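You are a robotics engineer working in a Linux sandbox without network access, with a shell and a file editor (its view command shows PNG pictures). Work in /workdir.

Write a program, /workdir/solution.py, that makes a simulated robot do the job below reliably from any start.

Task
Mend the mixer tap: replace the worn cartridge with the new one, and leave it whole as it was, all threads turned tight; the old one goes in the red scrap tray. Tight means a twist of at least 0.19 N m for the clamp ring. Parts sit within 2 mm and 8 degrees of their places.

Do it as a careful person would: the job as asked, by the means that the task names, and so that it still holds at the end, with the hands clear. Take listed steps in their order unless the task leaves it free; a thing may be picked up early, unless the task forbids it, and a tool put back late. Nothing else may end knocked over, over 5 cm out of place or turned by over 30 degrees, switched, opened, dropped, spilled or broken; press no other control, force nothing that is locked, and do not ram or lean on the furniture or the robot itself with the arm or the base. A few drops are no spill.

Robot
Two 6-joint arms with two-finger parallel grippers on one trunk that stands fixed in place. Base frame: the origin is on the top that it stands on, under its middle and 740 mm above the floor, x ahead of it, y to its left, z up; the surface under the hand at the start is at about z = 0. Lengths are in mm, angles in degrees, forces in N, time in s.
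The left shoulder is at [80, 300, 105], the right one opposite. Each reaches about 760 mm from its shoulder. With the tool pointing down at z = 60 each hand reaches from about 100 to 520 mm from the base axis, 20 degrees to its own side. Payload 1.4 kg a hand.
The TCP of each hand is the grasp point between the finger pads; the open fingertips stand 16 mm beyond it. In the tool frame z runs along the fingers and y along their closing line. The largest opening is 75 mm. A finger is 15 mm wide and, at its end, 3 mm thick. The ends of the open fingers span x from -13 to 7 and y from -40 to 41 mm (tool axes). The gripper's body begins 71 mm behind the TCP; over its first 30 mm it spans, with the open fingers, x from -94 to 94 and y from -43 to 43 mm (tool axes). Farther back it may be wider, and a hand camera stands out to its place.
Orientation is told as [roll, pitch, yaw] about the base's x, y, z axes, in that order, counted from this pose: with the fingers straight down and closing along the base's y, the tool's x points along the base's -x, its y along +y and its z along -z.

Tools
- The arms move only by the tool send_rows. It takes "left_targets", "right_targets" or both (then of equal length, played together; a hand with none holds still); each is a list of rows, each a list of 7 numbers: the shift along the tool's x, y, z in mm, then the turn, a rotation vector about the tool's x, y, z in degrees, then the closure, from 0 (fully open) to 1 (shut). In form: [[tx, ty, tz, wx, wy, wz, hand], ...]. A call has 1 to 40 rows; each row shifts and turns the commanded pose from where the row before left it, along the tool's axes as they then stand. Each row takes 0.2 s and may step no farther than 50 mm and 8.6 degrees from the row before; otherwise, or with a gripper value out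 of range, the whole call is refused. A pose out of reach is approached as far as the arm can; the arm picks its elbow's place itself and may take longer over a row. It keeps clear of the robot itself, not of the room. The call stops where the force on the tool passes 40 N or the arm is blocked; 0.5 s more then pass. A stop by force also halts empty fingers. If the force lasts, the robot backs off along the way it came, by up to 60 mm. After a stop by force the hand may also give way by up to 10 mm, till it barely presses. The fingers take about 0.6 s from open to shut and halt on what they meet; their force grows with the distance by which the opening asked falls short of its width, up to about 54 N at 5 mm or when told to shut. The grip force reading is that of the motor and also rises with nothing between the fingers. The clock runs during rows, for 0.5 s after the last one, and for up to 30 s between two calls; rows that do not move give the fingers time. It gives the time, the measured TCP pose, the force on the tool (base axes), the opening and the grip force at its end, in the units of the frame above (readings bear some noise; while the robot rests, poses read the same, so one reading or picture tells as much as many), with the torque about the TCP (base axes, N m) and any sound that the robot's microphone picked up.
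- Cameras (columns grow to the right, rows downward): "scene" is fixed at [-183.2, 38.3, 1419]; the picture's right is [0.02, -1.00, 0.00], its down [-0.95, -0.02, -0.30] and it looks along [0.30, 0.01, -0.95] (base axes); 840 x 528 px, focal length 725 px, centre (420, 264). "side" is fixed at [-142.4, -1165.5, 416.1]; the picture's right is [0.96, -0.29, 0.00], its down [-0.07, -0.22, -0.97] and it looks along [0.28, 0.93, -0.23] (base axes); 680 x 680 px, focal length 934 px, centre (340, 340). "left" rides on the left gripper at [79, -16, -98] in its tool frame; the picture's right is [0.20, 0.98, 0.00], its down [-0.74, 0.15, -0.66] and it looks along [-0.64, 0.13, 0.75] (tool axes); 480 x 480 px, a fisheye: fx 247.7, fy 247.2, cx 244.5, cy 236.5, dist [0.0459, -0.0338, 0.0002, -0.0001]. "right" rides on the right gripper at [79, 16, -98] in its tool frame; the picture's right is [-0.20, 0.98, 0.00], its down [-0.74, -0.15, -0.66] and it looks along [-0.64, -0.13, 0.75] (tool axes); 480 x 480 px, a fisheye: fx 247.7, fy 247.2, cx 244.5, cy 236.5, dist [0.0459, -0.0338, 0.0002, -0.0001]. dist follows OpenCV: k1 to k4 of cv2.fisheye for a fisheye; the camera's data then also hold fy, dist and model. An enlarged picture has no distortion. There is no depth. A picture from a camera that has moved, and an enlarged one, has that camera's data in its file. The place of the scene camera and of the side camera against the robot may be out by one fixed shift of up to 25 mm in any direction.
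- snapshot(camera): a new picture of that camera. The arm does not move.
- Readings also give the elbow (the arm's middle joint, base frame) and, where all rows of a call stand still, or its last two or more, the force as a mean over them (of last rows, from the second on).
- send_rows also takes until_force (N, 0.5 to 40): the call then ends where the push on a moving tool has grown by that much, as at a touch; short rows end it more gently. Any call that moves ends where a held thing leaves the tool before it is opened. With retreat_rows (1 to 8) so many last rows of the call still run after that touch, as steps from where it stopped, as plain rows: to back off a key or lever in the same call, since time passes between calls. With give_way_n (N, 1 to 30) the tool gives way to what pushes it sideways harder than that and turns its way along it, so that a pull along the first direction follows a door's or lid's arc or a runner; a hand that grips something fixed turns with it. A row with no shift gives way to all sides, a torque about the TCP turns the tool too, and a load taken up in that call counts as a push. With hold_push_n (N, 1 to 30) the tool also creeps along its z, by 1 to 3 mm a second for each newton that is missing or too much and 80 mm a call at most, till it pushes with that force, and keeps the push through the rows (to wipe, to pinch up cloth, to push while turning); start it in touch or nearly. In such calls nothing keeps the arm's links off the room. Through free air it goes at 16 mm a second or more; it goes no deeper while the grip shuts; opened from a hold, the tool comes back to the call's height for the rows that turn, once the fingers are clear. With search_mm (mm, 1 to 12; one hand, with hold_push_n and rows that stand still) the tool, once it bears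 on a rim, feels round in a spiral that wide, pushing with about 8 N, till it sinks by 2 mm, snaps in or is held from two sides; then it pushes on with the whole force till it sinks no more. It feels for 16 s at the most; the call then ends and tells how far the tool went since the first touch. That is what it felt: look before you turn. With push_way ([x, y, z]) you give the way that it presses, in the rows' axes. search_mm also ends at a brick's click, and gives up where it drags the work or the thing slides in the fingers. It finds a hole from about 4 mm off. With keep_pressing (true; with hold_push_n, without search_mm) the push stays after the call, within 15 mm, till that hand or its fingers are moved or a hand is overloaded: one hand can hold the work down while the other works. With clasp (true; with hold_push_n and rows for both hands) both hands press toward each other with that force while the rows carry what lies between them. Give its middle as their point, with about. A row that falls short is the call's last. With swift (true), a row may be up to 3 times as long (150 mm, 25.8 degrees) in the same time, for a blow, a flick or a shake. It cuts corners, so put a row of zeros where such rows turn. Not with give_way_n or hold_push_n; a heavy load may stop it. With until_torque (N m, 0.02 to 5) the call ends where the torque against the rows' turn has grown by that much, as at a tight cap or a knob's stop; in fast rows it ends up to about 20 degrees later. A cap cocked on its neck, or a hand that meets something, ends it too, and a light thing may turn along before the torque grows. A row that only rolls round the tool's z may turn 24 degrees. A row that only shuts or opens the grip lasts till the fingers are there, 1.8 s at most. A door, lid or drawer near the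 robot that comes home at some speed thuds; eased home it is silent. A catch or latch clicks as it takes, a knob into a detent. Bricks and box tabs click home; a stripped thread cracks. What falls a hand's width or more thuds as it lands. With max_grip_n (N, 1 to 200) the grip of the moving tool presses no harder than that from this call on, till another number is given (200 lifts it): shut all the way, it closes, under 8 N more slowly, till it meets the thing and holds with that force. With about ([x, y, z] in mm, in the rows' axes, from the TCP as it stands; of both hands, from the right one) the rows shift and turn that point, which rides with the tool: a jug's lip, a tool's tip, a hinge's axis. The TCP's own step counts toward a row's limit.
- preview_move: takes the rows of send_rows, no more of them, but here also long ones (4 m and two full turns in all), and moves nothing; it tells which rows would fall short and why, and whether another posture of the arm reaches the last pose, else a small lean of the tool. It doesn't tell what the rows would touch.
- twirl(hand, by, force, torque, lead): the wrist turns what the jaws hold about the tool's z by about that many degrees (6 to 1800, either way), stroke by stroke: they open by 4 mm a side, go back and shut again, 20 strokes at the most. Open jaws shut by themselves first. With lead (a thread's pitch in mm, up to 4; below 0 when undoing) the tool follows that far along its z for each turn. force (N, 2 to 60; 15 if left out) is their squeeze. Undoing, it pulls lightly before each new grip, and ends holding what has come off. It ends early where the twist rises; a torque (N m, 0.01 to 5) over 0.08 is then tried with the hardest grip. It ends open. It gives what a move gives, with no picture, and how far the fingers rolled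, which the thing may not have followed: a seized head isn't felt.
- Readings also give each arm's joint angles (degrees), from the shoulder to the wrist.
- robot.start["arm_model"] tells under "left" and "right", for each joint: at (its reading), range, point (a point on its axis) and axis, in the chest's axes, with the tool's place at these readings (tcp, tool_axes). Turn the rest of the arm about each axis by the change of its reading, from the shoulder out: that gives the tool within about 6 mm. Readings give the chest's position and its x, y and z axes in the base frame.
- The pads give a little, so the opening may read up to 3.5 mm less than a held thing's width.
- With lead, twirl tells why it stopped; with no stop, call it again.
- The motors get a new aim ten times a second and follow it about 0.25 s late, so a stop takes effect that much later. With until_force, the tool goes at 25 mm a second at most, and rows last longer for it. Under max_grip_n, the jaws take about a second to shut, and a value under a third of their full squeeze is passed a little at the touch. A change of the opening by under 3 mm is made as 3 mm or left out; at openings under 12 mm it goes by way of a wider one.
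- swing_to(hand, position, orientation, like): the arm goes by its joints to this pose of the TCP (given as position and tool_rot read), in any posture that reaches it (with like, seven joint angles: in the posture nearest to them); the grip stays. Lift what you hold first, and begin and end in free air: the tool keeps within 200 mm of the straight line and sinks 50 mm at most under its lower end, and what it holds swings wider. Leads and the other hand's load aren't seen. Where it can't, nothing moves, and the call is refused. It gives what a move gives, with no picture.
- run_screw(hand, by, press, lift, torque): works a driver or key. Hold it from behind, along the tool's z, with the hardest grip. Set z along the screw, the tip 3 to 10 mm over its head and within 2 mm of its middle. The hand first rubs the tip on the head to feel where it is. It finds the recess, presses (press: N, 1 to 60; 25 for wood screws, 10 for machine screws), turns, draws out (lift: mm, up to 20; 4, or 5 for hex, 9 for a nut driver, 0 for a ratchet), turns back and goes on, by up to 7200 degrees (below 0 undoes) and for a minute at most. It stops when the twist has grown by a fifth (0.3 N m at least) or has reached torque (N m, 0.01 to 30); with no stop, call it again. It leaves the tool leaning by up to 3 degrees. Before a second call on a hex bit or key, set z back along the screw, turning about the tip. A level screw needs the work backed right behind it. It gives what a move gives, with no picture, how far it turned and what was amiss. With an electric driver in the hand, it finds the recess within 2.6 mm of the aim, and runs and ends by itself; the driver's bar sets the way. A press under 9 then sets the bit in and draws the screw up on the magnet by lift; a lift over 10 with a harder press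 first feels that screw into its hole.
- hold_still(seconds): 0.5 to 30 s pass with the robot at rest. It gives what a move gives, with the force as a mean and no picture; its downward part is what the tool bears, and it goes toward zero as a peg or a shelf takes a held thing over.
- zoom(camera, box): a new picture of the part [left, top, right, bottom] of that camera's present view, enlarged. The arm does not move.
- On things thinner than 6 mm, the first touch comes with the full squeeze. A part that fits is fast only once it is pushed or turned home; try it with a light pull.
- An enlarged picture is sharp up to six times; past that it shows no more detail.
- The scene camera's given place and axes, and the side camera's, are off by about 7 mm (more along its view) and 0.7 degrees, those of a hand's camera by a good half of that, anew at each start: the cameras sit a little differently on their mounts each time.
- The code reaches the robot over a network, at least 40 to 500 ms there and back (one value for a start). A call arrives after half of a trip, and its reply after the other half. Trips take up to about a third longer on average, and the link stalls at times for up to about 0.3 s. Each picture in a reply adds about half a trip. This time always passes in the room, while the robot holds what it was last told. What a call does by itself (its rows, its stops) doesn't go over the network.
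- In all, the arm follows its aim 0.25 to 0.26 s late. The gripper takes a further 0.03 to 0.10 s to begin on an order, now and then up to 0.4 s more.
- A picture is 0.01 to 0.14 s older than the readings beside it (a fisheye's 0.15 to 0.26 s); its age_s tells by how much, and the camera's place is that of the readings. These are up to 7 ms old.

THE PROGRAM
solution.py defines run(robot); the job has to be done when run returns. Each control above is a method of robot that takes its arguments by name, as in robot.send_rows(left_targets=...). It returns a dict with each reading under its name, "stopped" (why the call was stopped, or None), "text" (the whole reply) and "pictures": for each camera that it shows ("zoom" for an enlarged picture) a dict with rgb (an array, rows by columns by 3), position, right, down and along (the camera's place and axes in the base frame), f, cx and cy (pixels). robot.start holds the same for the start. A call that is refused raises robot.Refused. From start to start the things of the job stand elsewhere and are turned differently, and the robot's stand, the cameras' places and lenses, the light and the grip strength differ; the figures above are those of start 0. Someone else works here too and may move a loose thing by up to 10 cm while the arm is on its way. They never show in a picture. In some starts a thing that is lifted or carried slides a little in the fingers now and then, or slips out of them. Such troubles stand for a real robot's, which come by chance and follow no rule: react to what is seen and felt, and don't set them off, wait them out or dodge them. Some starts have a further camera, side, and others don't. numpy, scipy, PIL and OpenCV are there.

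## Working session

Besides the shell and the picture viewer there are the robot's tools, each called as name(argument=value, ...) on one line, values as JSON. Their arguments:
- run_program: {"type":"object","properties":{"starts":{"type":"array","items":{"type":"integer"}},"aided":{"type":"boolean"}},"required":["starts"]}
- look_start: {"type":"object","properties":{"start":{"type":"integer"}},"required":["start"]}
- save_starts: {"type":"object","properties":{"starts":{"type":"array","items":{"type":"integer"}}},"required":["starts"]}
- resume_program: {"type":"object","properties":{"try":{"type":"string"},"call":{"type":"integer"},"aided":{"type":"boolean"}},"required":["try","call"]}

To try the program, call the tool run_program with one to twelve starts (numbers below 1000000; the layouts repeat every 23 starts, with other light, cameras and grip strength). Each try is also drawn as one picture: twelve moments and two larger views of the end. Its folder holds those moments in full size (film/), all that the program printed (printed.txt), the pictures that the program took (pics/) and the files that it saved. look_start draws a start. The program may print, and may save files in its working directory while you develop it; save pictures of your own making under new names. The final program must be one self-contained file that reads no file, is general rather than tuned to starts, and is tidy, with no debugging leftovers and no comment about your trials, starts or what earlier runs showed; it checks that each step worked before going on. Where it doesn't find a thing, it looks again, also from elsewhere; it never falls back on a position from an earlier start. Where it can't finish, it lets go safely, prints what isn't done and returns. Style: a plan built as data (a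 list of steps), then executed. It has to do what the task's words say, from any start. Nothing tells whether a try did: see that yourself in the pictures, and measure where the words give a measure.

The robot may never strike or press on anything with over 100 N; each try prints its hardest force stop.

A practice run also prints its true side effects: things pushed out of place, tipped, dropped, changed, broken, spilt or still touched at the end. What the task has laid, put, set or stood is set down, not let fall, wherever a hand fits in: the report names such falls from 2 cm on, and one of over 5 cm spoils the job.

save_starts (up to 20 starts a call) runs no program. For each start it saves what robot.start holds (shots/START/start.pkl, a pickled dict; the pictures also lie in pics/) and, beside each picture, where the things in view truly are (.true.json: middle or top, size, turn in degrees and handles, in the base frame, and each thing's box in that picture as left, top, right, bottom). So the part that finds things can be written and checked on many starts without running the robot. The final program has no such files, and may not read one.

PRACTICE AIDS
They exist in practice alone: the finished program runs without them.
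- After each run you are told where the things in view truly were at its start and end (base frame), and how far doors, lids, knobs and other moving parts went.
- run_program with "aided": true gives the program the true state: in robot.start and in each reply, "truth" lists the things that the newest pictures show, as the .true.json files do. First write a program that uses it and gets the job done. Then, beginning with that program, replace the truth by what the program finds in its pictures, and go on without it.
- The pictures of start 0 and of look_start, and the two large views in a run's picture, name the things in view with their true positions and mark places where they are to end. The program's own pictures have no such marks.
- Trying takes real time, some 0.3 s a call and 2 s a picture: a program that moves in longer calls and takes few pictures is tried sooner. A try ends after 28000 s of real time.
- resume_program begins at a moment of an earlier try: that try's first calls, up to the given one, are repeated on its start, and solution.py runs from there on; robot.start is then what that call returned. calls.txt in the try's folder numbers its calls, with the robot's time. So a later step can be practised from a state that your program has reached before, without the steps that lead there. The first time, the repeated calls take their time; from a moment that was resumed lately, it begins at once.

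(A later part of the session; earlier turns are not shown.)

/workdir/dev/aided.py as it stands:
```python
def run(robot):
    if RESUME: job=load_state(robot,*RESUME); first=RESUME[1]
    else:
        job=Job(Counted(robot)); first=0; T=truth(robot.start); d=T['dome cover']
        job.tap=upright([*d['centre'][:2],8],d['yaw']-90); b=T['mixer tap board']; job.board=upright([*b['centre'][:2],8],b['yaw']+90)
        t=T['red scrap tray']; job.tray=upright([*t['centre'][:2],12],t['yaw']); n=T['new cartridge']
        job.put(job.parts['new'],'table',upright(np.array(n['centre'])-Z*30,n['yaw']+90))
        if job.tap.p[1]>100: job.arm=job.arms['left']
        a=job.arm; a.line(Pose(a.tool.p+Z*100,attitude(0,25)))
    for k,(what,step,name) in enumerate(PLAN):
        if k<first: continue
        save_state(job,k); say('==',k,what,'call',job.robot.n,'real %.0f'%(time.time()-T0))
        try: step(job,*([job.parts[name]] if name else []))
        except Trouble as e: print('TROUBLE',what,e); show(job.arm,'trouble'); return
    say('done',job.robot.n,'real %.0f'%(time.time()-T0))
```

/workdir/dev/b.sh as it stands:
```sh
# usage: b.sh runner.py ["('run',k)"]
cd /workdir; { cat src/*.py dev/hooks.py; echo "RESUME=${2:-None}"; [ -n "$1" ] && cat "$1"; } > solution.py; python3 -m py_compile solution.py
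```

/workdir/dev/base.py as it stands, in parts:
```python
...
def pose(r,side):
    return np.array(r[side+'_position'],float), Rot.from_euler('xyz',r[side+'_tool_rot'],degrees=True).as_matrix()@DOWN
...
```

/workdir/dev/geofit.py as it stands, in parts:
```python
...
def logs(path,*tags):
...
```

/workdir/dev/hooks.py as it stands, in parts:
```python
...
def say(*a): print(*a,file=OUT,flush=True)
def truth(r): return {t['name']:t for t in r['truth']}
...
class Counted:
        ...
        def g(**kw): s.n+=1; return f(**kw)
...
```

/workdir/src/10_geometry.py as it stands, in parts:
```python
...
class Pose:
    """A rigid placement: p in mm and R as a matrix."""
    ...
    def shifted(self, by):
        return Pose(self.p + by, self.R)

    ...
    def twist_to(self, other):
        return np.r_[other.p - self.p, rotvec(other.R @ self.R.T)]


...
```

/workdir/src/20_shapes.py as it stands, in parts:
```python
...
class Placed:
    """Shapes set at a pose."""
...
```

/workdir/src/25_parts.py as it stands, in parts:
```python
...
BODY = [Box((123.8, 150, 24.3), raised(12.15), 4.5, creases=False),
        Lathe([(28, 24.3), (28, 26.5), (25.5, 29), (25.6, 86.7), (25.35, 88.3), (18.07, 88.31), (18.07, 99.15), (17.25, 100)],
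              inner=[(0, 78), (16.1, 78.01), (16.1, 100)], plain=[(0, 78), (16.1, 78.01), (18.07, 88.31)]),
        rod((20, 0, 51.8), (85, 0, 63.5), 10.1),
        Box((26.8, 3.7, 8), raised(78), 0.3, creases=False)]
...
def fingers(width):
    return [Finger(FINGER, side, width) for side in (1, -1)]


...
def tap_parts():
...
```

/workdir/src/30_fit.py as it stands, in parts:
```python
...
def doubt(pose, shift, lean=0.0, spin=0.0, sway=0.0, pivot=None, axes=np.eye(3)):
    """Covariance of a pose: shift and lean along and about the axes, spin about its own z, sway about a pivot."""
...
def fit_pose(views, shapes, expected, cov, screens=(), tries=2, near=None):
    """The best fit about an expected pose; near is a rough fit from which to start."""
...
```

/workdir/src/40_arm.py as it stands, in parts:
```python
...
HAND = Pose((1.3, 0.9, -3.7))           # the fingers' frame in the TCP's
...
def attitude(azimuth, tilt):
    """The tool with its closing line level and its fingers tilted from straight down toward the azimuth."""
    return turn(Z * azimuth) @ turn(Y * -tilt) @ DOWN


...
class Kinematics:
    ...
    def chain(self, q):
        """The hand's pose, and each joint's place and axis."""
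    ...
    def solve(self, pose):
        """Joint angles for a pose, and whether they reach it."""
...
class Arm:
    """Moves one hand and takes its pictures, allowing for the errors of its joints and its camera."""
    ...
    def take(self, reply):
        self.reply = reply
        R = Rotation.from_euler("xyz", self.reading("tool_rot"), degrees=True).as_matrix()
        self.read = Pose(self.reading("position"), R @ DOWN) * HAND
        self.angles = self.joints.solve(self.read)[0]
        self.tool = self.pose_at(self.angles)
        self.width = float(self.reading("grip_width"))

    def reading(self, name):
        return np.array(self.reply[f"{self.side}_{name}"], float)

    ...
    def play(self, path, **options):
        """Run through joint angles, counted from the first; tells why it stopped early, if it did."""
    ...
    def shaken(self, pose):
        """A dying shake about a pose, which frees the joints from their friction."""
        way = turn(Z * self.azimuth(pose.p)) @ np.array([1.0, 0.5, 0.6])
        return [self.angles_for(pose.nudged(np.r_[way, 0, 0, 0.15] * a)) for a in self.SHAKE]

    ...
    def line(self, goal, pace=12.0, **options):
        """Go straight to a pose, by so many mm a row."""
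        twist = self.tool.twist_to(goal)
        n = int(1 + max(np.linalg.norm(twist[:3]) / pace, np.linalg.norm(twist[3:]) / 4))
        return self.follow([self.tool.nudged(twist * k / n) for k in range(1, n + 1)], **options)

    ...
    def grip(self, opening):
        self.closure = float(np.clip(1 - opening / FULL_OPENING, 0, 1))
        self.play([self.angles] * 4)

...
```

run_program(starts=[21], aided=true)

```text
start 21: the program ran to its end; ended at 464 s after 244 calls; force stops 0; side effects: mt ring is still touched; picture: runs/016_start21/film.png
truly, at the start (base frame, mm): mixer tap body middle [269.0, -124.0, 58.0], turned -76.0 degrees; new cartridge middle [265.0, -301.0, 38.0], turned -18.0 degrees; dome cover middle [296.0, -117.0, 113.0], turned -76.0 degrees; tap lever middle [269.0, -124.0, 146.0], turned -76.0 degrees; scrap top [362.0, -341.0, 12.0], turned -89.0 degrees; red scrap tray middle [362.0, -341.0, 22.0], turned -89.0 degrees; mixer tap board middle [319.0, -147.0, 12.0], turned -89.0 degrees; mixer tap leaflet middle [656.0, 213.0, 133.0], turned -94.0 degrees; green t-shirt middle [361.0, -652.0, 32.0], its own corners (two of the hem, then the upper outer ends) [[365.0, -731.0, 1.0], [357.0, -659.0, 1.0], [459.0, -603.0, 1.0], [284.0, -707.0, 1.0]], the middle of its top edge [383.0, -568.0, 5.0], 20% lying open
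truly, at the end (base frame, mm): mixer tap body middle [271.0, -124.0, 58.0], turned -76.0 degrees; new cartridge middle [298.0, -118.0, 116.0], turned -74.0 degrees; clamp ring middle [425.0, -203.0, 33.0], turned -33.0 degrees; dome cover middle [320.0, 48.0, 25.0], turned -65.0 degrees; tap lever middle [197.0, 10.0, 23.0], turned -42.0 degrees; worn cartridge middle [371.0, -339.0, 42.0], turned -104.0 degrees; scrap top [363.0, -341.0, 12.0], turned -89.0 degrees; mixer tap board middle [320.0, -147.0, 12.0], turned -89.0 degrees; red scrap tray middle [363.0, -341.0, 22.0], turned -89.0 degrees; mixer tap leaflet middle [656.0, 213.0, 133.0], turned -94.0 degrees; fold-out airer middle [788.0, -300.0, -134.0], turned to 0.0 degrees (shut 0.0, open 90.0)
truly, parts that move: fold-out airer turns from 0 (shut) to 90 (open) degrees: 0 at the start, 0 to 0 on the way, 0 at the end
TROUBLE set the clamp ring on the clamp ring does not come off
```

```bash
cd /workdir; cut -c1-190 runs/016_start21/log.txt
```

```text
== 0 calibrate the arm at the tap call 1 real 1
  #1 fingers 0.89 n 150 moved [ 9.3  0.7  2.4 -0.1  0.   0.2]
travel [ 296. -117.  203.] 11 room 32 wanted 20
  #2 tap 0.88 n 1081 moved [ 1.2  4.1  4.   0.8 -0.5  5.3]
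offsets [-0.   0.2  0.4  0.1  0.3 -0.3] [ 296.  -115.8    8.6] 0.06770155171716397
travel [ 296.  -115.8  203.6] 11 room 23 wanted 20
  #3 tap 0.86 n 1116 moved [-3.3  0.1  0.2  0.5 -0.1 -0. ]
offsets [0.  0.3 0.4 0.4 2.3 5.2] [ 296.8 -116.9    8.3] 0.6128328642983307
travel [ 296.8 -116.9  203.3] 18 room 13 wanted 11
  #4 tap 0.91 n 1177 moved [-0.   0.4  1.1 -0.  -0.1  0.2]
offsets [0.  0.2 0.5 0.4 2.3 5.4] [ 296.1 -117.     8.6] 1.6925080853555414
travel [ 296.1 -117.   203.6] 16 room 13 wanted 11
  #5 tap 0.83 n 1183 moved [ 0.3 -0.6  0.6  0.1  0.1 -0.2]
offsets [0.  0.  0.7 0.4 2.4 5.5] [ 295.7 -117.8    8.6] 1.4404874235337388
== 1 take the lever off call 14 real 34
grip lever ease 13.8 tilt 20 off -6
travel [ 289.5 -121.5  190.7] 8 room 19 wanted 17
  #6 tap 0.87 n 977 moved [-0.8  0.4 -0.  -0.1  0.  -0.1]
  #7 tap 0.83 n 938 moved [-0.4  0.2  0.1  0.   0.1  0.4]
at grip [-0.7  0.7  0.9 -0.   0.2  0.6]
gripped | t 52.6 [ 288.9 -121.1  150.3] F [0.1 1.3 0.8] T [-0.12, -0.05, 0.02] w 28.8 59.9 
lifted | t 55.7 [ 288.3 -120.4  191.7] F [-1.5 -0.8 -2.9] T [0.01, -0.05, 0.05] w 28.5 59.5  heard: pop
  #8 lever in hand 0.83 n 251 moved [ 0.2 -1.6  1.   1.4 -1.8  0. ]
travel [207.4  26.1  46.8] 20 room 23 wanted 20
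  #9 lever in hand 0.80 n 253 moved [ 0.8  0.8 -0.6  0.3  0.  -0.1]
down 3.0 | t 65.9 [208.3  25.9  30.5] F [-0.5  0.2  0.6] T [-0.03, -0.03, -0.01] w 28.5 60.3 stopped in row 6 (right hand): the force on the tool changed by as much as was asked; the command
  #10 lever on table 0.90 n 426 moved [ 0.5  0.8 -0.3  0.3  0.4 -0.5]
== 2 take the dome cover off call 34 real 74
grip dome cover ease 13.8 tilt 20 off 6
travel [ 289.3 -122.1  180.8] 21 room 19 wanted 16
  #11 tap 0.83 n 1259 moved [ 1.  -0.6 -0.4  0.1 -0.1 -0.4]
  #12 tap 0.74 n 1126 moved [-1.1  0.1 -0.1 -0.1 -0.1 -0.1]
at grip [ 0.4  0.9  1.5 -0.1  0.   0.1]
gripped | t 89.4 [ 287.8 -122.7  117.1] F [ 0.8  0.8 -0.1] T [0.05, 0.09, 0.06] w 49.6 59.8 
lifted | t 93.3 [ 288.3 -123.4  179.7] F [-1.2 -2.6 -3.7] T [0.07, -0.02, 0.03] w 49.6 60.1  heard: pop
  #13 dome cover in hand 0.76 n 394 moved [ 0.5  0.7 -0.1  0.  -0.2 -0. ]
travel [309.7  41.   48.6] 21 room -1 wanted -3
  #14 dome cover in hand 0.82 n 404 moved [-0.2 -0.5  0.2 -0.   0.1  0. ]
down 1.9 | t 104.2 [311.7  42.8  30.3] F [0.3 1.  0.9] T [-0.02, 0.02, 0.02] w 49.6 60.0 stopped in row 8 (right hand): the force on the tool changed by as much as was asked; the commanded p
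  #15 dome cover on table 0.87 n 677 moved [ 0.7 -0.   0.1  0.2  0.3  0. ]
== 3 unscrew the clamp ring call 54 real 120
travel [ 288.7 -122.1  181.3] 12 room -1 wanted -3
  #16 tap 0.81 n 808 moved [ 1.3 -0.7  0.   0.1  0.2 -0. ]
  #17 clamp ring on tap 0.87 n 473 moved [ 0.2  0.1 -0.3 -0.  -0.1 -0. ]
  #18 tap 0.79 n 776 moved [-1.3  0.3 -0.4 -0.1 -0.   0.3]
  #19 clamp ring on tap 0.87 n 481 moved [-0.2 -0.4  0.1  0.2 -0.1  0. ]
undone z 90.01 rise 2.1 | t 133.5 [ 295.5 -121.7  124.2] F [ 0.1  0.6 -3.9] T [0.13, -0.76, -0.07] w 42.2 59.1 
  #20 tap 0.78 n 751 moved [ 0.1  0.1 -0.   0.1  0.1  0.1]
  #21 clamp ring on tap 0.83 n 483 moved [-0.2 -0.1  0.2  0.1 -0.1  0. ]
undone z 90.95 rise 2.7 | t 152.9 [ 296.6 -122.   124.8] F [-1.   0.8 -4.5] T [0.25, -0.79, -0.09] w 42.6 59.9 
  #22 tap 0.81 n 736 moved [ 0.4 -0.4 -0.2 -0.  -0.   0. ]
  #23 clamp ring on tap 0.85 n 484 moved [-0.2 -0.1 -0.1  0.1 -0.1  0. ]
undone z 91.64 rise 3.1 | t 172.4 [ 296.6 -121.   124.3] F [-0.4  1.8 -0.7] T [0.06, -0.85, -0.1] w 42.2 60.5 
  #24 tap 0.69 n 722 moved [ 0.2  0.   0.1  0.   0.  -0. ]
  #25 clamp ring on tap 0.74 n 484 moved [-0.2 -0.1 -0.1  0.1 -0.   0. ]
undone z 92.31 rise 2.7 | t 191.7 [ 296.6 -121.4  126.5] F [-0.3  1.3 -4.3] T [0.27, -0.8, -0.07] w 42.6 60.2 
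  #26 tap 0.80 n 740 moved [ 0.   0.1  0.4 -0.2 -0.1 -0.1]
  #27 clamp ring on tap 0.88 n 483 moved [-0.1 -0.2 -0.2  0.2 -0.1  0. ]
undone z 92.86 rise 2.6 | t 210.8 [ 297.2 -122.7  126.5] F [-1.   1.1 -3.2] T [0.25, -0.85, -0.11] w 42.2 60.4 
  #28 tap 0.77 n 710 moved [ 0.6 -0.3 -0.3  0.2  0.   0.1]
  #29 clamp ring on tap 0.84 n 495 moved [-0.3 -0.   0.3  0.1 -0.1  0. ]
undone z 93.87 rise 2.8 | t 229.9 [ 296.7 -120.9  128.1] F [-0.7  0.5 -1.7] T [0.25, -0.78, -0.08] w 42.6 59.6 
  #30 tap 0.83 n 709 moved [-0.   0.1 -0.1 -0.  -0.  -0. ]
  #31 clamp ring on tap 0.87 n 512 moved [-0.2 -0.  -0.1  0.1 -0.   0. ]
undone z 94.53 rise 3.0 | t 249.4 [ 297.4 -121.3  130. ] F [-2.3 -2.1 -2.6] T [0.61, -0.78, -0.06] w 42.2 59.5 
  #32 tap 0.76 n 714 moved [-0.4 -0.1  0.2  0.1 -0.1  0.2]
  #33 clamp ring on tap 0.75 n 511 moved [ 0.2 -0.  -0.3  0.1  0.1  0. ]
undone z 95.01 rise 2.2 | t 268.6 [ 296.4 -121.5  129.3] F [ 0.   1.5 -5.6] T [0.18, -0.82, -0.07] w 42.6 59.2 
  #34 tap 0.79 n 703 moved [ 0.7  0.1 -0.1 -0.1  0.2 -0.1]
  #35 clamp ring on tap 0.83 n 515 moved [-0.1 -0.1  0.1  0.1 -0.   0. ]
undone z 95.81 rise 6.9 | t 287.6 [ 298.1 -122.8  134. ] F [1.9 1.1 0.3] T [-0.02, 0.0, -0.03] w 42.2 60.1 
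  #36 tap 0.83 n 657 moved [ 0.3 -0.8  0.1 -0.   0.1 -0.2]
  #37 clamp ring on tap 0.88 n 508 moved [ 0.1  0.1  0.3 -0.   0.  -0. ]
== 4 take the clamp ring off call 135 real 396
grip clamp ring ease 13.8 tilt 20 off 6
travel [ 291.1 -124.1  180. ] 3 room 20 wanted 18
  #38 tap 0.83 n 1167 moved [ 0.3  0.9  0.5  0.1 -0.1  0. ]
  #39 tap 0.82 n 1055 moved [-1.2  0.7 -0.  -0.1  0.   0.3]
at grip [ 1.3  0.5  2.2 -0.1 -0.1 -0. ]
gripped | t 312.3 [ 289.3 -122.8  124.4] F [-0.5  1.7  0. ] T [-0.03, -0.05, -0.05] w 42.6 60.4 
lifted | t 315.8 [ 287.9 -123.6  176.2] F [-1.4 -1.7 -2.8] T [0.0, -0.04, 0.0] w 42.6 59.9 
  #40 clamp ring in hand 0.91 n 312 moved [ 0.8 -0.2  0.1  0.3 -0.3 -0. ]
travel [ 416.6 -206.2   47.8] 22 room 2 wanted -2
  #41 clamp ring in hand 0.87 n 308 moved [-0.3  0.1 -0.2  0.   0.   0. ]
down -0.6 | t 326.7 [ 418.2 -204.    27.4] F [-2.1  0.3 -0.6] T [-0.01, -0.01, 0.05] w 42.6 60.3 stopped in row 8 (right hand): the force on the tool changed by as much as was asked; the com
  #42 clamp ring on table 0.88 n 551 moved [ 0.6  0.5  0.3 -0.6  0.4 -0. ]
== 5 put the worn cartridge in the scrap tray call 155 real 443
grip worn cartridge ease 13.2 tilt 20 off -24
travel [ 288.4 -119.3  180.5] 18 room -6 wanted -8
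  #43 tap 0.85 n 1334 moved [ 1.2 -0.3  0.1  0.  -0.1 -0.2]
  #44 tap 0.81 n 1278 moved [-0.5 -0.5  0.2  0.1  0.  -0.1]
at grip [ 0.7  1.8  1.5  0.1 -0.   0.3]
gripped | t 347.1 [ 288.1 -120.6  148.2] F [ 0.1  0.7 -0.3] T [0.09, 0.02, -0.05] w 8.0 59.4 
lifted | t 350.1 [ 289.1 -120.3  186.4] F [-0.7 -0.6 -2.4] T [0.06, -0.05, 0.01] w 8.0 60.2 
  #45 worn cartridge in hand 0.93 n 566 moved [ 0.6 -1.3 -0.1  0.6  0.1 -0. ]
travel [ 354.1 -337.8  123.5] 16 room 12 wanted 11
  #46 worn cartridge in hand 0.93 n 568 moved [ 0.2  0.3 -0.2 -0.3 -0.1  0. ]
down 0.0 | t 360.7 [ 356.4 -338.7   73.6] F [ 0.  -0.9  0.5] T [-0.02, 0.01, -0.01] w 8.0 59.9 stopped in row 9 (right hand): the force on the tool changed by as much as was asked; the comma
  #47 worn cartridge on table 0.90 n 858 moved [ 0.3 -1.1 -0.1 -0.5  1.  -1.8]
== 6 put the new cartridge in call 175 real 493
grip new cartridge ease 11.5 tilt 20 off 72
travel [ 262.8 -307.8  102. ] 23 room 7 wanted 5
  #48 new cartridge on table 0.92 n 863 moved [-4.5 -3.1 -0.5 -0.6  0.3 -1.6]
  #49 new cartridge on table 0.92 n 874 moved [-0.5 -0.4  0.2 -0.1  0.  -2.1]
at grip [ 0.8 -0.1  2.3 -0.3 -0.2 -0. ]
gripped | t 381.1 [ 257.1 -310.6   70.8] F [ 0.6  0.7 -0.2] T [-0.01, 0.06, 0.01] w 8.0 59.9 
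lifted | t 383.1 [ 255.5 -310.    88.6] F [ 0.4 -0.3 -2. ] T [-0.01, -0.05, -0.02] w 8.0 60.1 
  #50 new cartridge in hand 0.93 n 579 moved [ 0.9  0.1  0.5 -0.   0.1  0. ]
travel [ 287.9 -119.   183.1] 39 room 9 wanted 7
  #51 tap 0.87 n 838 moved [ 0.2  0.5 -0.4 -0.  -0.1  0.1]
  #52 new cartridge in hand 0.93 n 836 moved [-0.6  0.3  0.2  0.1 -0.1  0. ]
align 106 [ 0.3  2.9 -8.2  0.3  0.2  0.4]
  #53 tap 0.86 n 801 moved [ 0.4 -0.2  0.1 -0.  -0.  -0. ]
  #54 new cartridge in hand 0.93 n 819 moved [ 0.2  0.3  0.2 -0.  -0.   0. ]
align 106 [-0.6  0.5 -0.8  0.3  0.   0.3]
  #55 tap 0.87 n 813 moved [-0.3 -0.2 -0.1  0.1  0.   0. ]
  #56 new cartridge in hand 0.92 n 816 moved [-0.  -0.3 -0.3 -0.   0.   0. ]
align 106 [-0.6 -1.   0.6  0.1 -0.   0.1]
  #57 tap 0.86 n 799 moved [ 0.2  0.1  0.1 -0.   0.  -0.1]
  #58 new cartridge in hand 0.92 n 823 moved [ 0.4 -0.   0.2 -0.   0.   0. ]
align 106 [-0.2 -1.  -0.5 -0.2  0.2 -0.2]
push [  0.7   0.1 104.5] | t 413.4 [ 288.1 -119.3  175. ] F [ 0.2 -0.6  0.3] T [-0.04, 0.02, 0.05] w 8.0 59.7 
push [ -0.1  -0.1 101.8] | t 414.5 [ 288.7 -118.9  172.2] F [0.7 0.5 0.6] T [0.0, 0.02, -0.01] w 8.0 59.1 
push [-0.1  0.4 99. ] | t 415.5 [ 288.9 -119.3  169.4] F [1.  1.8 2.2] T [-0.02, 0.03, 0.01] w 8.0 59.5 
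push [-0.   0.1 98.5] | t 416.6 [ 288.3 -119.4  168.9] F [0.8 0.1 3.3] T [-0.03, 0.07, -0.02] w 8.0 60.3 
push [-0.5 -0.1 97.7] | t 417.7 [ 288.5 -119.3  168.1] F [1.3 0.9 4.6] T [-0.05, 0.03, 0.0] w 8.0 60.6 
push [-0.3 -0.3 96.8] | t 418.8 [ 288.2 -119.3  167.2] F [0.4 0.1 5.7] T [-0.01, 0.08, 0.02] w 8.0 59.7 
push [-0.5 -0.3 96.3] | t 419.8 [ 288.1 -119.3  166.6] F [0.2 0.3 5.9] T [-0.05, 0.06, 0.03] w 8.0 60.0 
push [-0.6  0.2 93.4] | t 420.9 [ 288.  -119.9  163.7] F [ 0.5 -0.3  7.3] T [-0.03, 0.02, -0.04] w 8.0 59.9 
push [-0.5 -0.5 90.2] | t 422.0 [ 287.9 -119.3  160.5] F [-0.5  0.3  6.9] T [-0.03, 0.07, 0.0] w 8.0 59.7 
push [-0.4  0.1 86.9] | t 423.1 [ 288.1 -119.7  157.2] F [0.1 1.7 6.2] T [-0.08, 0.08, 0.02] w 8.0 59.8 
push [-0.4 -0.  84.5] | t 424.1 [ 288.  -119.6  154.8] F [-0.6 -0.6  6. ] T [-0.05, 0.08, -0.01] w 8.0 60.0 
push [-0.4 -0.1 81.2] | t 425.2 [ 288.  -119.5  151.5] F [0.6 0.2 6.2] T [-0.07, 0.06, 0.02] w 8.0 59.9 
push [-0.6 -0.1 78.4] | t 426.3 [ 288.3 -119.4  148.7] F [-0.5 -1.   6.9] T [-0.03, 0.02, 0.02] w 8.0 60.1 
push [-0.7 -0.  77.7] | t 427.4 [ 288.3 -119.7  148. ] F [-0.1 -0.1 10.3] T [-0.15, 0.17, -0.01] w 8.0 59.7 
push [-0.8 -0.  77.6] | t 428.4 [ 288.  -119.9  147.9] F [ 0.  -0.3 11.7] T [-0.19, 0.2, -0.03] w 8.0 60.6 
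push [-0.6 -0.1 77.6] | t 429.5 [ 287.4 -120.1  147.8] F [-0.7 -0.3 12.8] T [-0.19, 0.22, 0.01] w 8.0 59.7 
push [-0.4 -0.6 77.6] | t 430.6 [ 286.9 -119.9  147.7] F [-0.9 -1.2 13.6] T [-0.22, 0.25, -0.01] w 8.0 60.0 
push [-0.6 -0.5 77.2] | t 431.7 [ 286.7 -120.2  147.3] F [-1.7 -1.  16.3] T [-0.26, 0.29, 0.0] w 8.0 60.5 
push [-0.6 -0.7 77.2] | t 432.7 [ 286.5 -120.2  147.3] F [-2.2 -1.8 15.6] T [-0.27, 0.27, 0.0] w 8.0 59.2 
push [-0.8 -0.8 77. ] | t 433.8 [ 286.4 -120.2  147. ] F [-2.  -1.7 17.8] T [-0.27, 0.3, 0.0] w 8.0 59.3 
push [-1.  -0.8 77. ] | t 434.9 [ 286.3 -120.4  146.9] F [-2.6 -1.8 19.6] T [-0.3, 0.3, -0.07] w 8.0 59.7 
push [-1.5 -0.7 76.7] | t 436.0 [ 286.5 -120.5  146.6] F [-4.  -2.2 21.8] T [-0.36, 0.35, -0.06] w 8.0 60.3 
push [-1.8 -0.9 74.7] | t 437.1 [ 286.5 -120.5  144.5] F [-3.4 -3.2 21.1] T [-0.34, 0.31, -0.01] w 8.0 59.8 
push [-2.2 -0.8 74.3] | t 438.1 [ 286.7 -120.7  144. ] F [-4.9 -3.7 23.9] T [-0.37, 0.35, -0.05] w 8.0 59.7 
push [-2.1 -0.8 73.4] | t 439.2 [ 286.4 -120.8  143.1] F [-5.4 -4.3 25.5] T [-0.37, 0.35, -0.02] w 8.0 59.9 
push [-2.1 -0.6 73. ] | t 440.3 [ 286.4 -121.   142.7] F [-6.3 -4.5 26.7] T [-0.39, 0.4, -0.08] w 8.0 59.8 
push [-1.6 -0.2 71.9] | t 441.4 [ 285.9 -121.5  141.6] F [-5.5 -3.9 28.1] T [-0.4, 0.41, -0.02] w 8.0 59.6 
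eased | t 442.6 [ 288. -119.  147.] F [-4.  -3.2 14.1] T [-0.17, 0.07, 0.01] w 8.0 59.9 
  #59 tap 0.87 n 775 moved [ 0.5 -0.2 -1.4 -0.2  0.1 -0.2]
  #60 new cartridge on tap 0.90 n 528 moved [ 0.5  0.4  1.2  1.2  0.1 -0.2]
seated [-0.5 -0.3 78.3] 1.1978310856146264 179.819602677145
== 7 set the clamp ring on call 233 real 637
grip clamp ring ease 13.8 tilt 20 off -0
travel [ 420.1 -203.9   67.7] 15 room -2 wanted -3
  #61 clamp ring on table 0.87 n 565 moved [ 0.4 -0.5 -0.6 -0.1  0.  -0. ]
  #62 clamp ring on table 0.94 n 552 moved [-1.   1.7 -0.1  0.1  0.1 -0. ]
at grip [ 0.6  1.5  2.9  0.2 -0.5 -0.2]
gripped | t 462.1 [ 418.9 -204.    26. ] F [-0.4  0.2  0.4] T [0.01, -0.01, -0.04] w 42.6 60.2 
lifted | t 464.2 [ 413.5 -205.1   38.9] F [-0.7  0.4 -2. ] T [0.01, -0.04, -0.03] w 42.6 60.4 
trouble | t 464.2 [ 413.5 -205.1   38.9] F [-0.7  0.4 -2. ] T [0.01, -0.04, -0.03] w 42.6 60.4 
```

```bash
cd /workdir
cat > dev/e12.py <<'EOF'
def run(robot):
    a=Arm(robot,'right'); T=truth(robot.start); say('start',a.read.p,a.reading('tool_rot'))
    a.line(Pose(a.tool.p+Z*100,attitude(0,25)))
    P=Pose([330,-300,200],attitude(0,25))
    r=robot.swing_to(hand='right',position=list(P.p),orientation=[0,-25,0],like=a.reply['right_joint angles']); a.take(r); say(r['text'])
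    aim=[a.joints.solve(P*HAND)[0]]
    def to(goal,shake=True,n=None,**kw):
        b=a.joints.solve(goal)[0]; n=n or int(np.abs(b-aim[0]).sum()/7+2)
        path=[aim[0]+(b-aim[0])*k/n for k in range(n+1)]
        st=a.play(path+(a.shaken(goal) if shake else []),**kw); aim[0]=b
        say(np.round(b-a.angles,2).tolist(),'cart',a.read.twist_to(goal),'F',a.reading('wrist_force'),a.reading('wrist_torque').tolist(),st or ''); return path
    say(np.round(aim[0]-a.angles,2).tolist())
    for p in ([330,-300,130],[400,-330,130],[260,-380,130]):
        for yaw in (0,85,-85,0): to(Pose(p,attitude(yaw,0)))
    say('no shake')
    for z in (170,130,170,130): to(Pose([260,-380,z],attitude(0,10)),False)
    say('touch'); a.grip(0)
    G=Pose([200,-440,40],attitude(-40,20)); to(G)
    for k in range(2):
        path=to(G.shifted(-Z*50),False,n=20,until_force=6); say(a.read.p,[a.joints.chain(q)[0].p[2].round(1) for q in path])
        h=a.read.p[2]; aim[0]=a.joints.solve(G.shifted(Z*(h-40)))[0]
        to(G)
    say(a.reply['text'])
EOF
sh dev/b.sh dev/e12.py
cat > dev/t12.py <<'EOF'
from geofit import *
import cProfile,pstats,time
l=logs('012_start21','ring')[1]
P=tap_parts(); sh=BODY+[Placed(P[k].shapes,P[k].pose) for k in ('worn','ring')]; scr=[Placed(fingers(l['width']),l['tool'])]
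def f():
    cov=doubt(l['pose'],3,spin=3,sway=.3,pivot=l['tool'].p); e=l['pose'].shifted([2,-2,1])
    r=fit_pose(l['views'][:1],sh,e,cov,scr); g=fit_pose(l['views'],sh,e,cov,scr,tries=1,near=r); print(r.share,g.share,g.pose.p)
cProfile.run('f()','/tmp/prof'); pstats.Stats('/tmp/prof').sort_stats('cumtime').print_stats(18)
EOF
python3 dev/t12.py | cut -c1-150
```

```text
0.8521739130434782 0.8537005163511188 [ 292.26 -120.99    7.95]
Fri Jan  1 19:07:47 2027    /tmp/prof

         230723 function calls (228598 primitive calls) in 2.005 seconds

   Ordered by: cumulative time
   List reduced from 262 to 18 due to restriction <18>

   ncalls  tottime  percall  cumtime  percall filename:lineno(function)
        1    0.000    0.000    2.005    2.005 {built-in method builtins.exec}
        1    0.000    0.000    2.005    2.005 <string>:1(<module>)
        1    0.000    0.000    2.005    2.005 /workdir/dev/t12.py:5(f)
        2    0.000    0.000    2.004    1.002 /workdir/src/30_fit.py:188(fit_pose)
       40    0.015    0.000    1.145    0.029 /workdir/src/30_fit.py:79(__init__)
        3    0.044    0.015    1.111    0.370 /workdir/src/30_fit.py:148(search_pose)
 2843/883    0.001    0.000    0.893    0.001 {built-in method builtins.max}
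        7    0.000    0.000    0.892    0.127 /workdir/src/30_fit.py:193(<genexpr>)
        5    0.006    0.001    0.892    0.178 /workdir/src/30_fit.py:170(refine_pose)
       80    0.074    0.001    0.826    0.010 /workdir/src/20_shapes.py:114(hidden)
   160/80    0.002    0.000    0.739    0.009 /workdir/src/20_shapes.py:109(holds)
       48    0.107    0.002    0.699    0.015 /workdir/src/30_fit.py:98(gaps)
      120    0.082    0.001    0.323    0.003 /workdir/src/20_shapes.py:65(holds)
      144    0.259    0.002    0.306    0.002 /workdir/src/30_fit.py:101(<genexpr>)
       76    0.023    0.000    0.286    0.004 /workdir/src/30_fit.py:58(gaps)
      160    0.124    0.001    0.284    0.002 /workdir/src/20_shapes.py:32(holds)
     7400    0.258    0.000    0.259    0.000 /workdir/src/10_geometry.py:47(__call__)
     4015    0.247    0.000    0.247    0.000 {method 'reduce' of 'numpy.ufunc' objects}
```

run_program(starts=[4], aided=true)

```text
start 4: the program ran to its end; ended at 99 s after 24 calls; force stops 0; side effects: none; picture: runs/017_start4/film.png
truly, at the start (base frame, mm): mixer tap body middle [293.0, -97.0, 58.0], turned -95.0 degrees; new cartridge middle [155.0, -119.0, 30.0], turned -138.0 degrees; dome cover middle [320.0, -100.0, 113.0], turned -95.0 degrees; tap lever middle [293.0, -97.0, 146.0], turned -95.0 degrees; scrap top [322.0, -288.0, 12.0], turned 48.0 degrees; red scrap tray middle [322.0, -288.0, 22.0], turned 48.0 degrees; mixer tap board middle [338.0, -143.0, 12.0], turned -90.0 degrees; mixer tap leaflet middle [624.0, 261.0, 133.0], turned -92.0 degrees; green t-shirt middle [361.0, -602.0, 32.0], its own corners (two of the hem, then the upper outer ends) [[365.0, -681.0, 1.0], [357.0, -609.0,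 1.0], [459.0, -553.0, 1.0], [284.0, -657.0, 1.0]], the middle of its top edge [383.0, -518.0, 5.0], 20% lying open; water purifier board middle [310.0, -30.0, -168.0], turned -90.0 degrees; cotton buds box middle [205.0, 228.0, -276.0], turned 90.0 degrees
truly, at the end (base frame, mm): mixer tap body middle [293.0, -97.0, 58.0], turned -95.0 degrees; new cartridge middle [155.0, -119.0, 30.0], turned -138.0 degrees; dome cover middle [320.0, -100.0, 113.0], turned -95.0 degrees; tap lever middle [293.0, -97.0, 146.0], turned -95.0 degrees; scrap top [322.0, -288.0, 12.0], turned 48.0 degrees; red scrap tray middle [322.0, -288.0, 22.0], turned 48.0 degrees; mixer tap leaflet middle [624.0, 261.0, 133.0], turned -92.0 degrees; green t-shirt middle [361.0, -602.0, 32.0], its own corners (two of the hem, then the upper outer ends) [[365.0, -681.0, 1.0], [357.0, -609.0, 1.0], [459.0, -553.0, 1.0], [284.0, -657.0, 1.0]], the middle of its top edge [383.0, -518.0, 5.0], 20% lying open; mixer tap board middle [338.0, -143.0, 12.0], turned -90.0 degrees; cotton buds box middle [205.0, 228.0, -276.0], turned 90.0 degrees; water purifier board middle [310.0, -30.0, -168.0], turned -90.0 degrees
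```

```bash
cd /workdir; cut -c1-260 runs/017_start4/log.txt
```

```text
start [ 396.9 -294.5  123.1] [ 0.5  1.5 -0.2]
clock: 4.0
left_position: [397.2, 295.6, 112.7]
left_tool_rot: [-0.3, 0.9, 0.1]
left_wrist_force: [-0.2, 0.1, -0.8]
left_wrist_torque: [0.03, 0.0, 0.02]
left_grip_width: 75.0
left_grasp_force: 0.1
left_joint angles: [0.5, 25.3, 0.0, 76.5, 79.1, 89.7, 0.6]
left_elbow: [193.0, 299.1, 344.0]
right_position: [330.0, -298.8, 200.2]
right_tool_rot: [0.1, -24.5, -0.2]
right_wrist_force: [2.5, -0.4, 1.7]
right_wrist_torque: [0.01, 0.03, -0.03]
right_grip_width: 75.0
right_grasp_force: 0.0
right_joint angles: [0.2, -11.1, 0.0, 98.0, 68.6, 90.0, 0.4]
right_elbow: [28.9, -300.1, 363.8]
chest position: [-0.1, 0.1, 105.2]
chest axes: [[1.0, 0.0, 0.0], [0.0, 1.0, 0.0], [0.0, 0.0, 1.0]]
[-0.24, -0.48, 0.55, -0.57, -0.08, -0.4]
[-0.09, 0.04, -0.21, 0.17, 0.0, -0.09] cart [ 0.2 -0.5  0.7  0.   0.   0. ] F [-1.6 -0.3 -0.4] [0.0, -0.01, -0.01] 
[0.19, -0.28, 0.02, -0.25, 0.03, -0.21] cart [ 1.   0.9  1.1  0.1 -0.5  0.4] F [ 1.3 -0.9  0. ] [-0.01, 0.02, -0.03] 
[-0.35, -0.19, -0.05, -0.07, 0.02, -0.15] cart [ 0.3 -1.8  1.  -0.1 -0.3 -0.2] F [ 0.4  0.3 -0.3] [-0.03, 0.0, 0.0] 
[-0.09, 0.49, -0.19, 0.31, -0.0, -0.49] cart [-0.3 -0.8 -1.2  0.   0.6  0.4] F [ 1.5 -1.2  0.9] [0.0, -0.04, 0.02] 
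[-0.1, 0.25, -0.72, 0.37, -0.01, -0.4] cart [ 1.2 -1.   1.5 -0.  -0.1  0.3] F [-0.6  0.8 -0.6] [-0.01, 0.01, -0.01] 
[-0.05, -0.54, 0.02, -0.19, -0.0, -0.55] cart [ 0.9 -0.3  2.9  0.  -0.7  0.5] F [1.6 0.7 0.3] [-0.01, 0.07, 0.02] 
[0.02, -0.01, -0.14, 0.03, 0.07, 0.12] cart [ 0.5 -0.2  0.6 -0.1 -0.1 -0.1] F [-0.2  0.5  0.7] [0.0, 0.0, -0.02] 
[0.16, -0.21, -0.01, -0.18, 0.07, -0.24] cart [ 0.8  0.5  1.1 -0.1 -0.4  0.4] F [-0.4  0.  -1.3] [0.01, -0.03, 0.04] 
[-0.26, -0.28, -0.11, -0.31, -0.12, -0.66] cart [ 1.2 -1.6  1.1 -0.1 -0.7  0.4] F [0.4 0.5 0.1] [0.02, -0.01, 0.03] 
[-0.05, -0.12, -0.16, 0.18, -0.01, -0.55] cart [ 0.2 -0.2  1.1 -0.  -0.1  0.5] F [-0.2 -1.4 -0.3] [-0.01, 0.01, 0.01] 
[-0.13, -0.01, -0.08, -0.07, -0.12, -0.03] cart [ 0.5 -0.5  0.4  0.  -0.2 -0.1] F [ 0.9 -0.8  0.9] [0.0, 0.01, -0.04] 
[-0.08, 0.17, -0.07, -0.07, -0.1, -0.48] cart [ 0.6 -0.6 -0.4  0.1 -0.   0.4] F [0.3 0.3 0.7] [-0.01, -0.02, -0.02] 
no shake
[-0.49, -0.64, -0.41, 0.22, -0.67, -0.83] cart [-0.2 -0.5  3.9  0.2 -1.   0.4] F [ 0.3  0.6 -2.2] [0.01, -0.06, 0.02] 
[-0.19, -0.37, 0.16, -0.36, -0.51, -0.45] cart [ 0.9  0.1  0.5  0.2 -0.7  0.3] F [-0.5  0.7  0.2] [-0.03, 0.02, 0.01] 
[-0.24, 0.49, -0.68, 0.51, -0.6, -0.45] cart [0.9 0.2 1.2 0.6 0.1 0.3] F [-0.7 -0.4 -1. ] [-0.05, 0.01, -0.02] 
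[-0.23, -0.26, 0.19, -0.46, -0.6, -0.49] cart [ 1.3  0.1 -0.   0.3 -0.7  0.4] F [ 1.4 -0.1  1.1] [0.0, 0.06, 0.0] 
touch
[-1.94, -0.74, 2.02, -2.3, 0.19, 0.85] cart [-4.9 -4.4 -6.1 -0.6 -0.8 -2.8] F [ 1.5 -0.1  0.3] [0.04, 0.03, 0.02] 
[-2.01, 5.21, 10.78, -17.1, 0.15, 0.78] cart [ -4.9  -4.7 -55.9  -0.7  -0.9  -2.8] F [-0.3 -0.2  0.3] [0.0, 0.03, 0.04] 
[ 204.9 -435.3   45.9] [np.float64(40.0), np.float64(37.4), np.float64(34.8), np.float64(32.3), np.float64(29.7), np.float64(27.2), np.float64(24.6), np.float64(22.1), np.float64(19.5), np.float64(17.0), np.float64(14.5), np.float64(12.0), np.float64(9.5), np.
[-2.01, -0.81, 2.03, -2.34, 0.15, 0.78] cart [-4.9 -4.7 -5.9 -0.7 -0.9 -2.8] F [ 1.3 -1.1  0.7] [0.04, 0.01, 0.01] 
[-1.99, 5.23, 10.76, -17.11, 0.16, 0.8] cart [ -4.8  -4.7 -55.9  -0.7  -0.9  -2.8] F [0.2 0.  0.4] [0.02, 0.0, 0.03] 
[ 204.8 -435.3   45.9] [np.float64(40.0), np.float64(37.4), np.float64(34.8), np.float64(32.3), np.float64(29.7), np.float64(27.2), np.float64(24.6), np.float64(22.1), np.float64(19.5), np.float64(17.0), np.float64(14.5), np.float64(12.0), np.float64(9.5), np.
[-2.12, -0.59, 1.96, -2.28, 0.04, 0.67] cart [-5.1 -4.7 -6.3 -0.5 -0.8 -2.8] F [ 1.  -0.5  1.4] [0.03, 0.02, 0.03] 
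clock: 98.6
left_position: [397.1, 295.7, 112.7]
left_tool_rot: [-0.3, 0.9, 0.1]
left_wrist_force: [-0.3, 0.2, 0.3]
left_wrist_torque: [0.01, 0.04, 0.0]
left_grip_width: 75.0
left_grasp_force: 0.1
left_joint angles: [0.5, 25.3, 0.0, 76.5, 79.1, 89.7, 0.6]
left_elbow: [193.0, 299.1, 344.0]
right_position: [206.5, -437.5, 43.2]
right_tool_rot: [-0.1, -19.1, -37.2]
right_wrist_force: [1.0, -0.5, 1.4]
right_wrist_torque: [0.03, 0.02, 0.03]
right_grip_width: 0.0
right_grasp_force: 34.5
right_joint angles: [-43.5, -22.2, 0.0, 140.8, 42.4, 88.0, -6.0]
right_elbow: [1.9, -244.8, 349.2]
right hand out of reach, approached as far as the arm can: row 4 (row 4: the arm would meet the robot's body; short by 5.0 mm and 1.0 degrees)
right joints allow a turn about the tool's z of: [140.0, -120.0]
chest position: [-0.1, 0.1, 105.2]
chest axes: [[1.0, 0.0, 0.0], [0.0, 1.0, 0.0], [0.0, 0.0, 1.0]]
```

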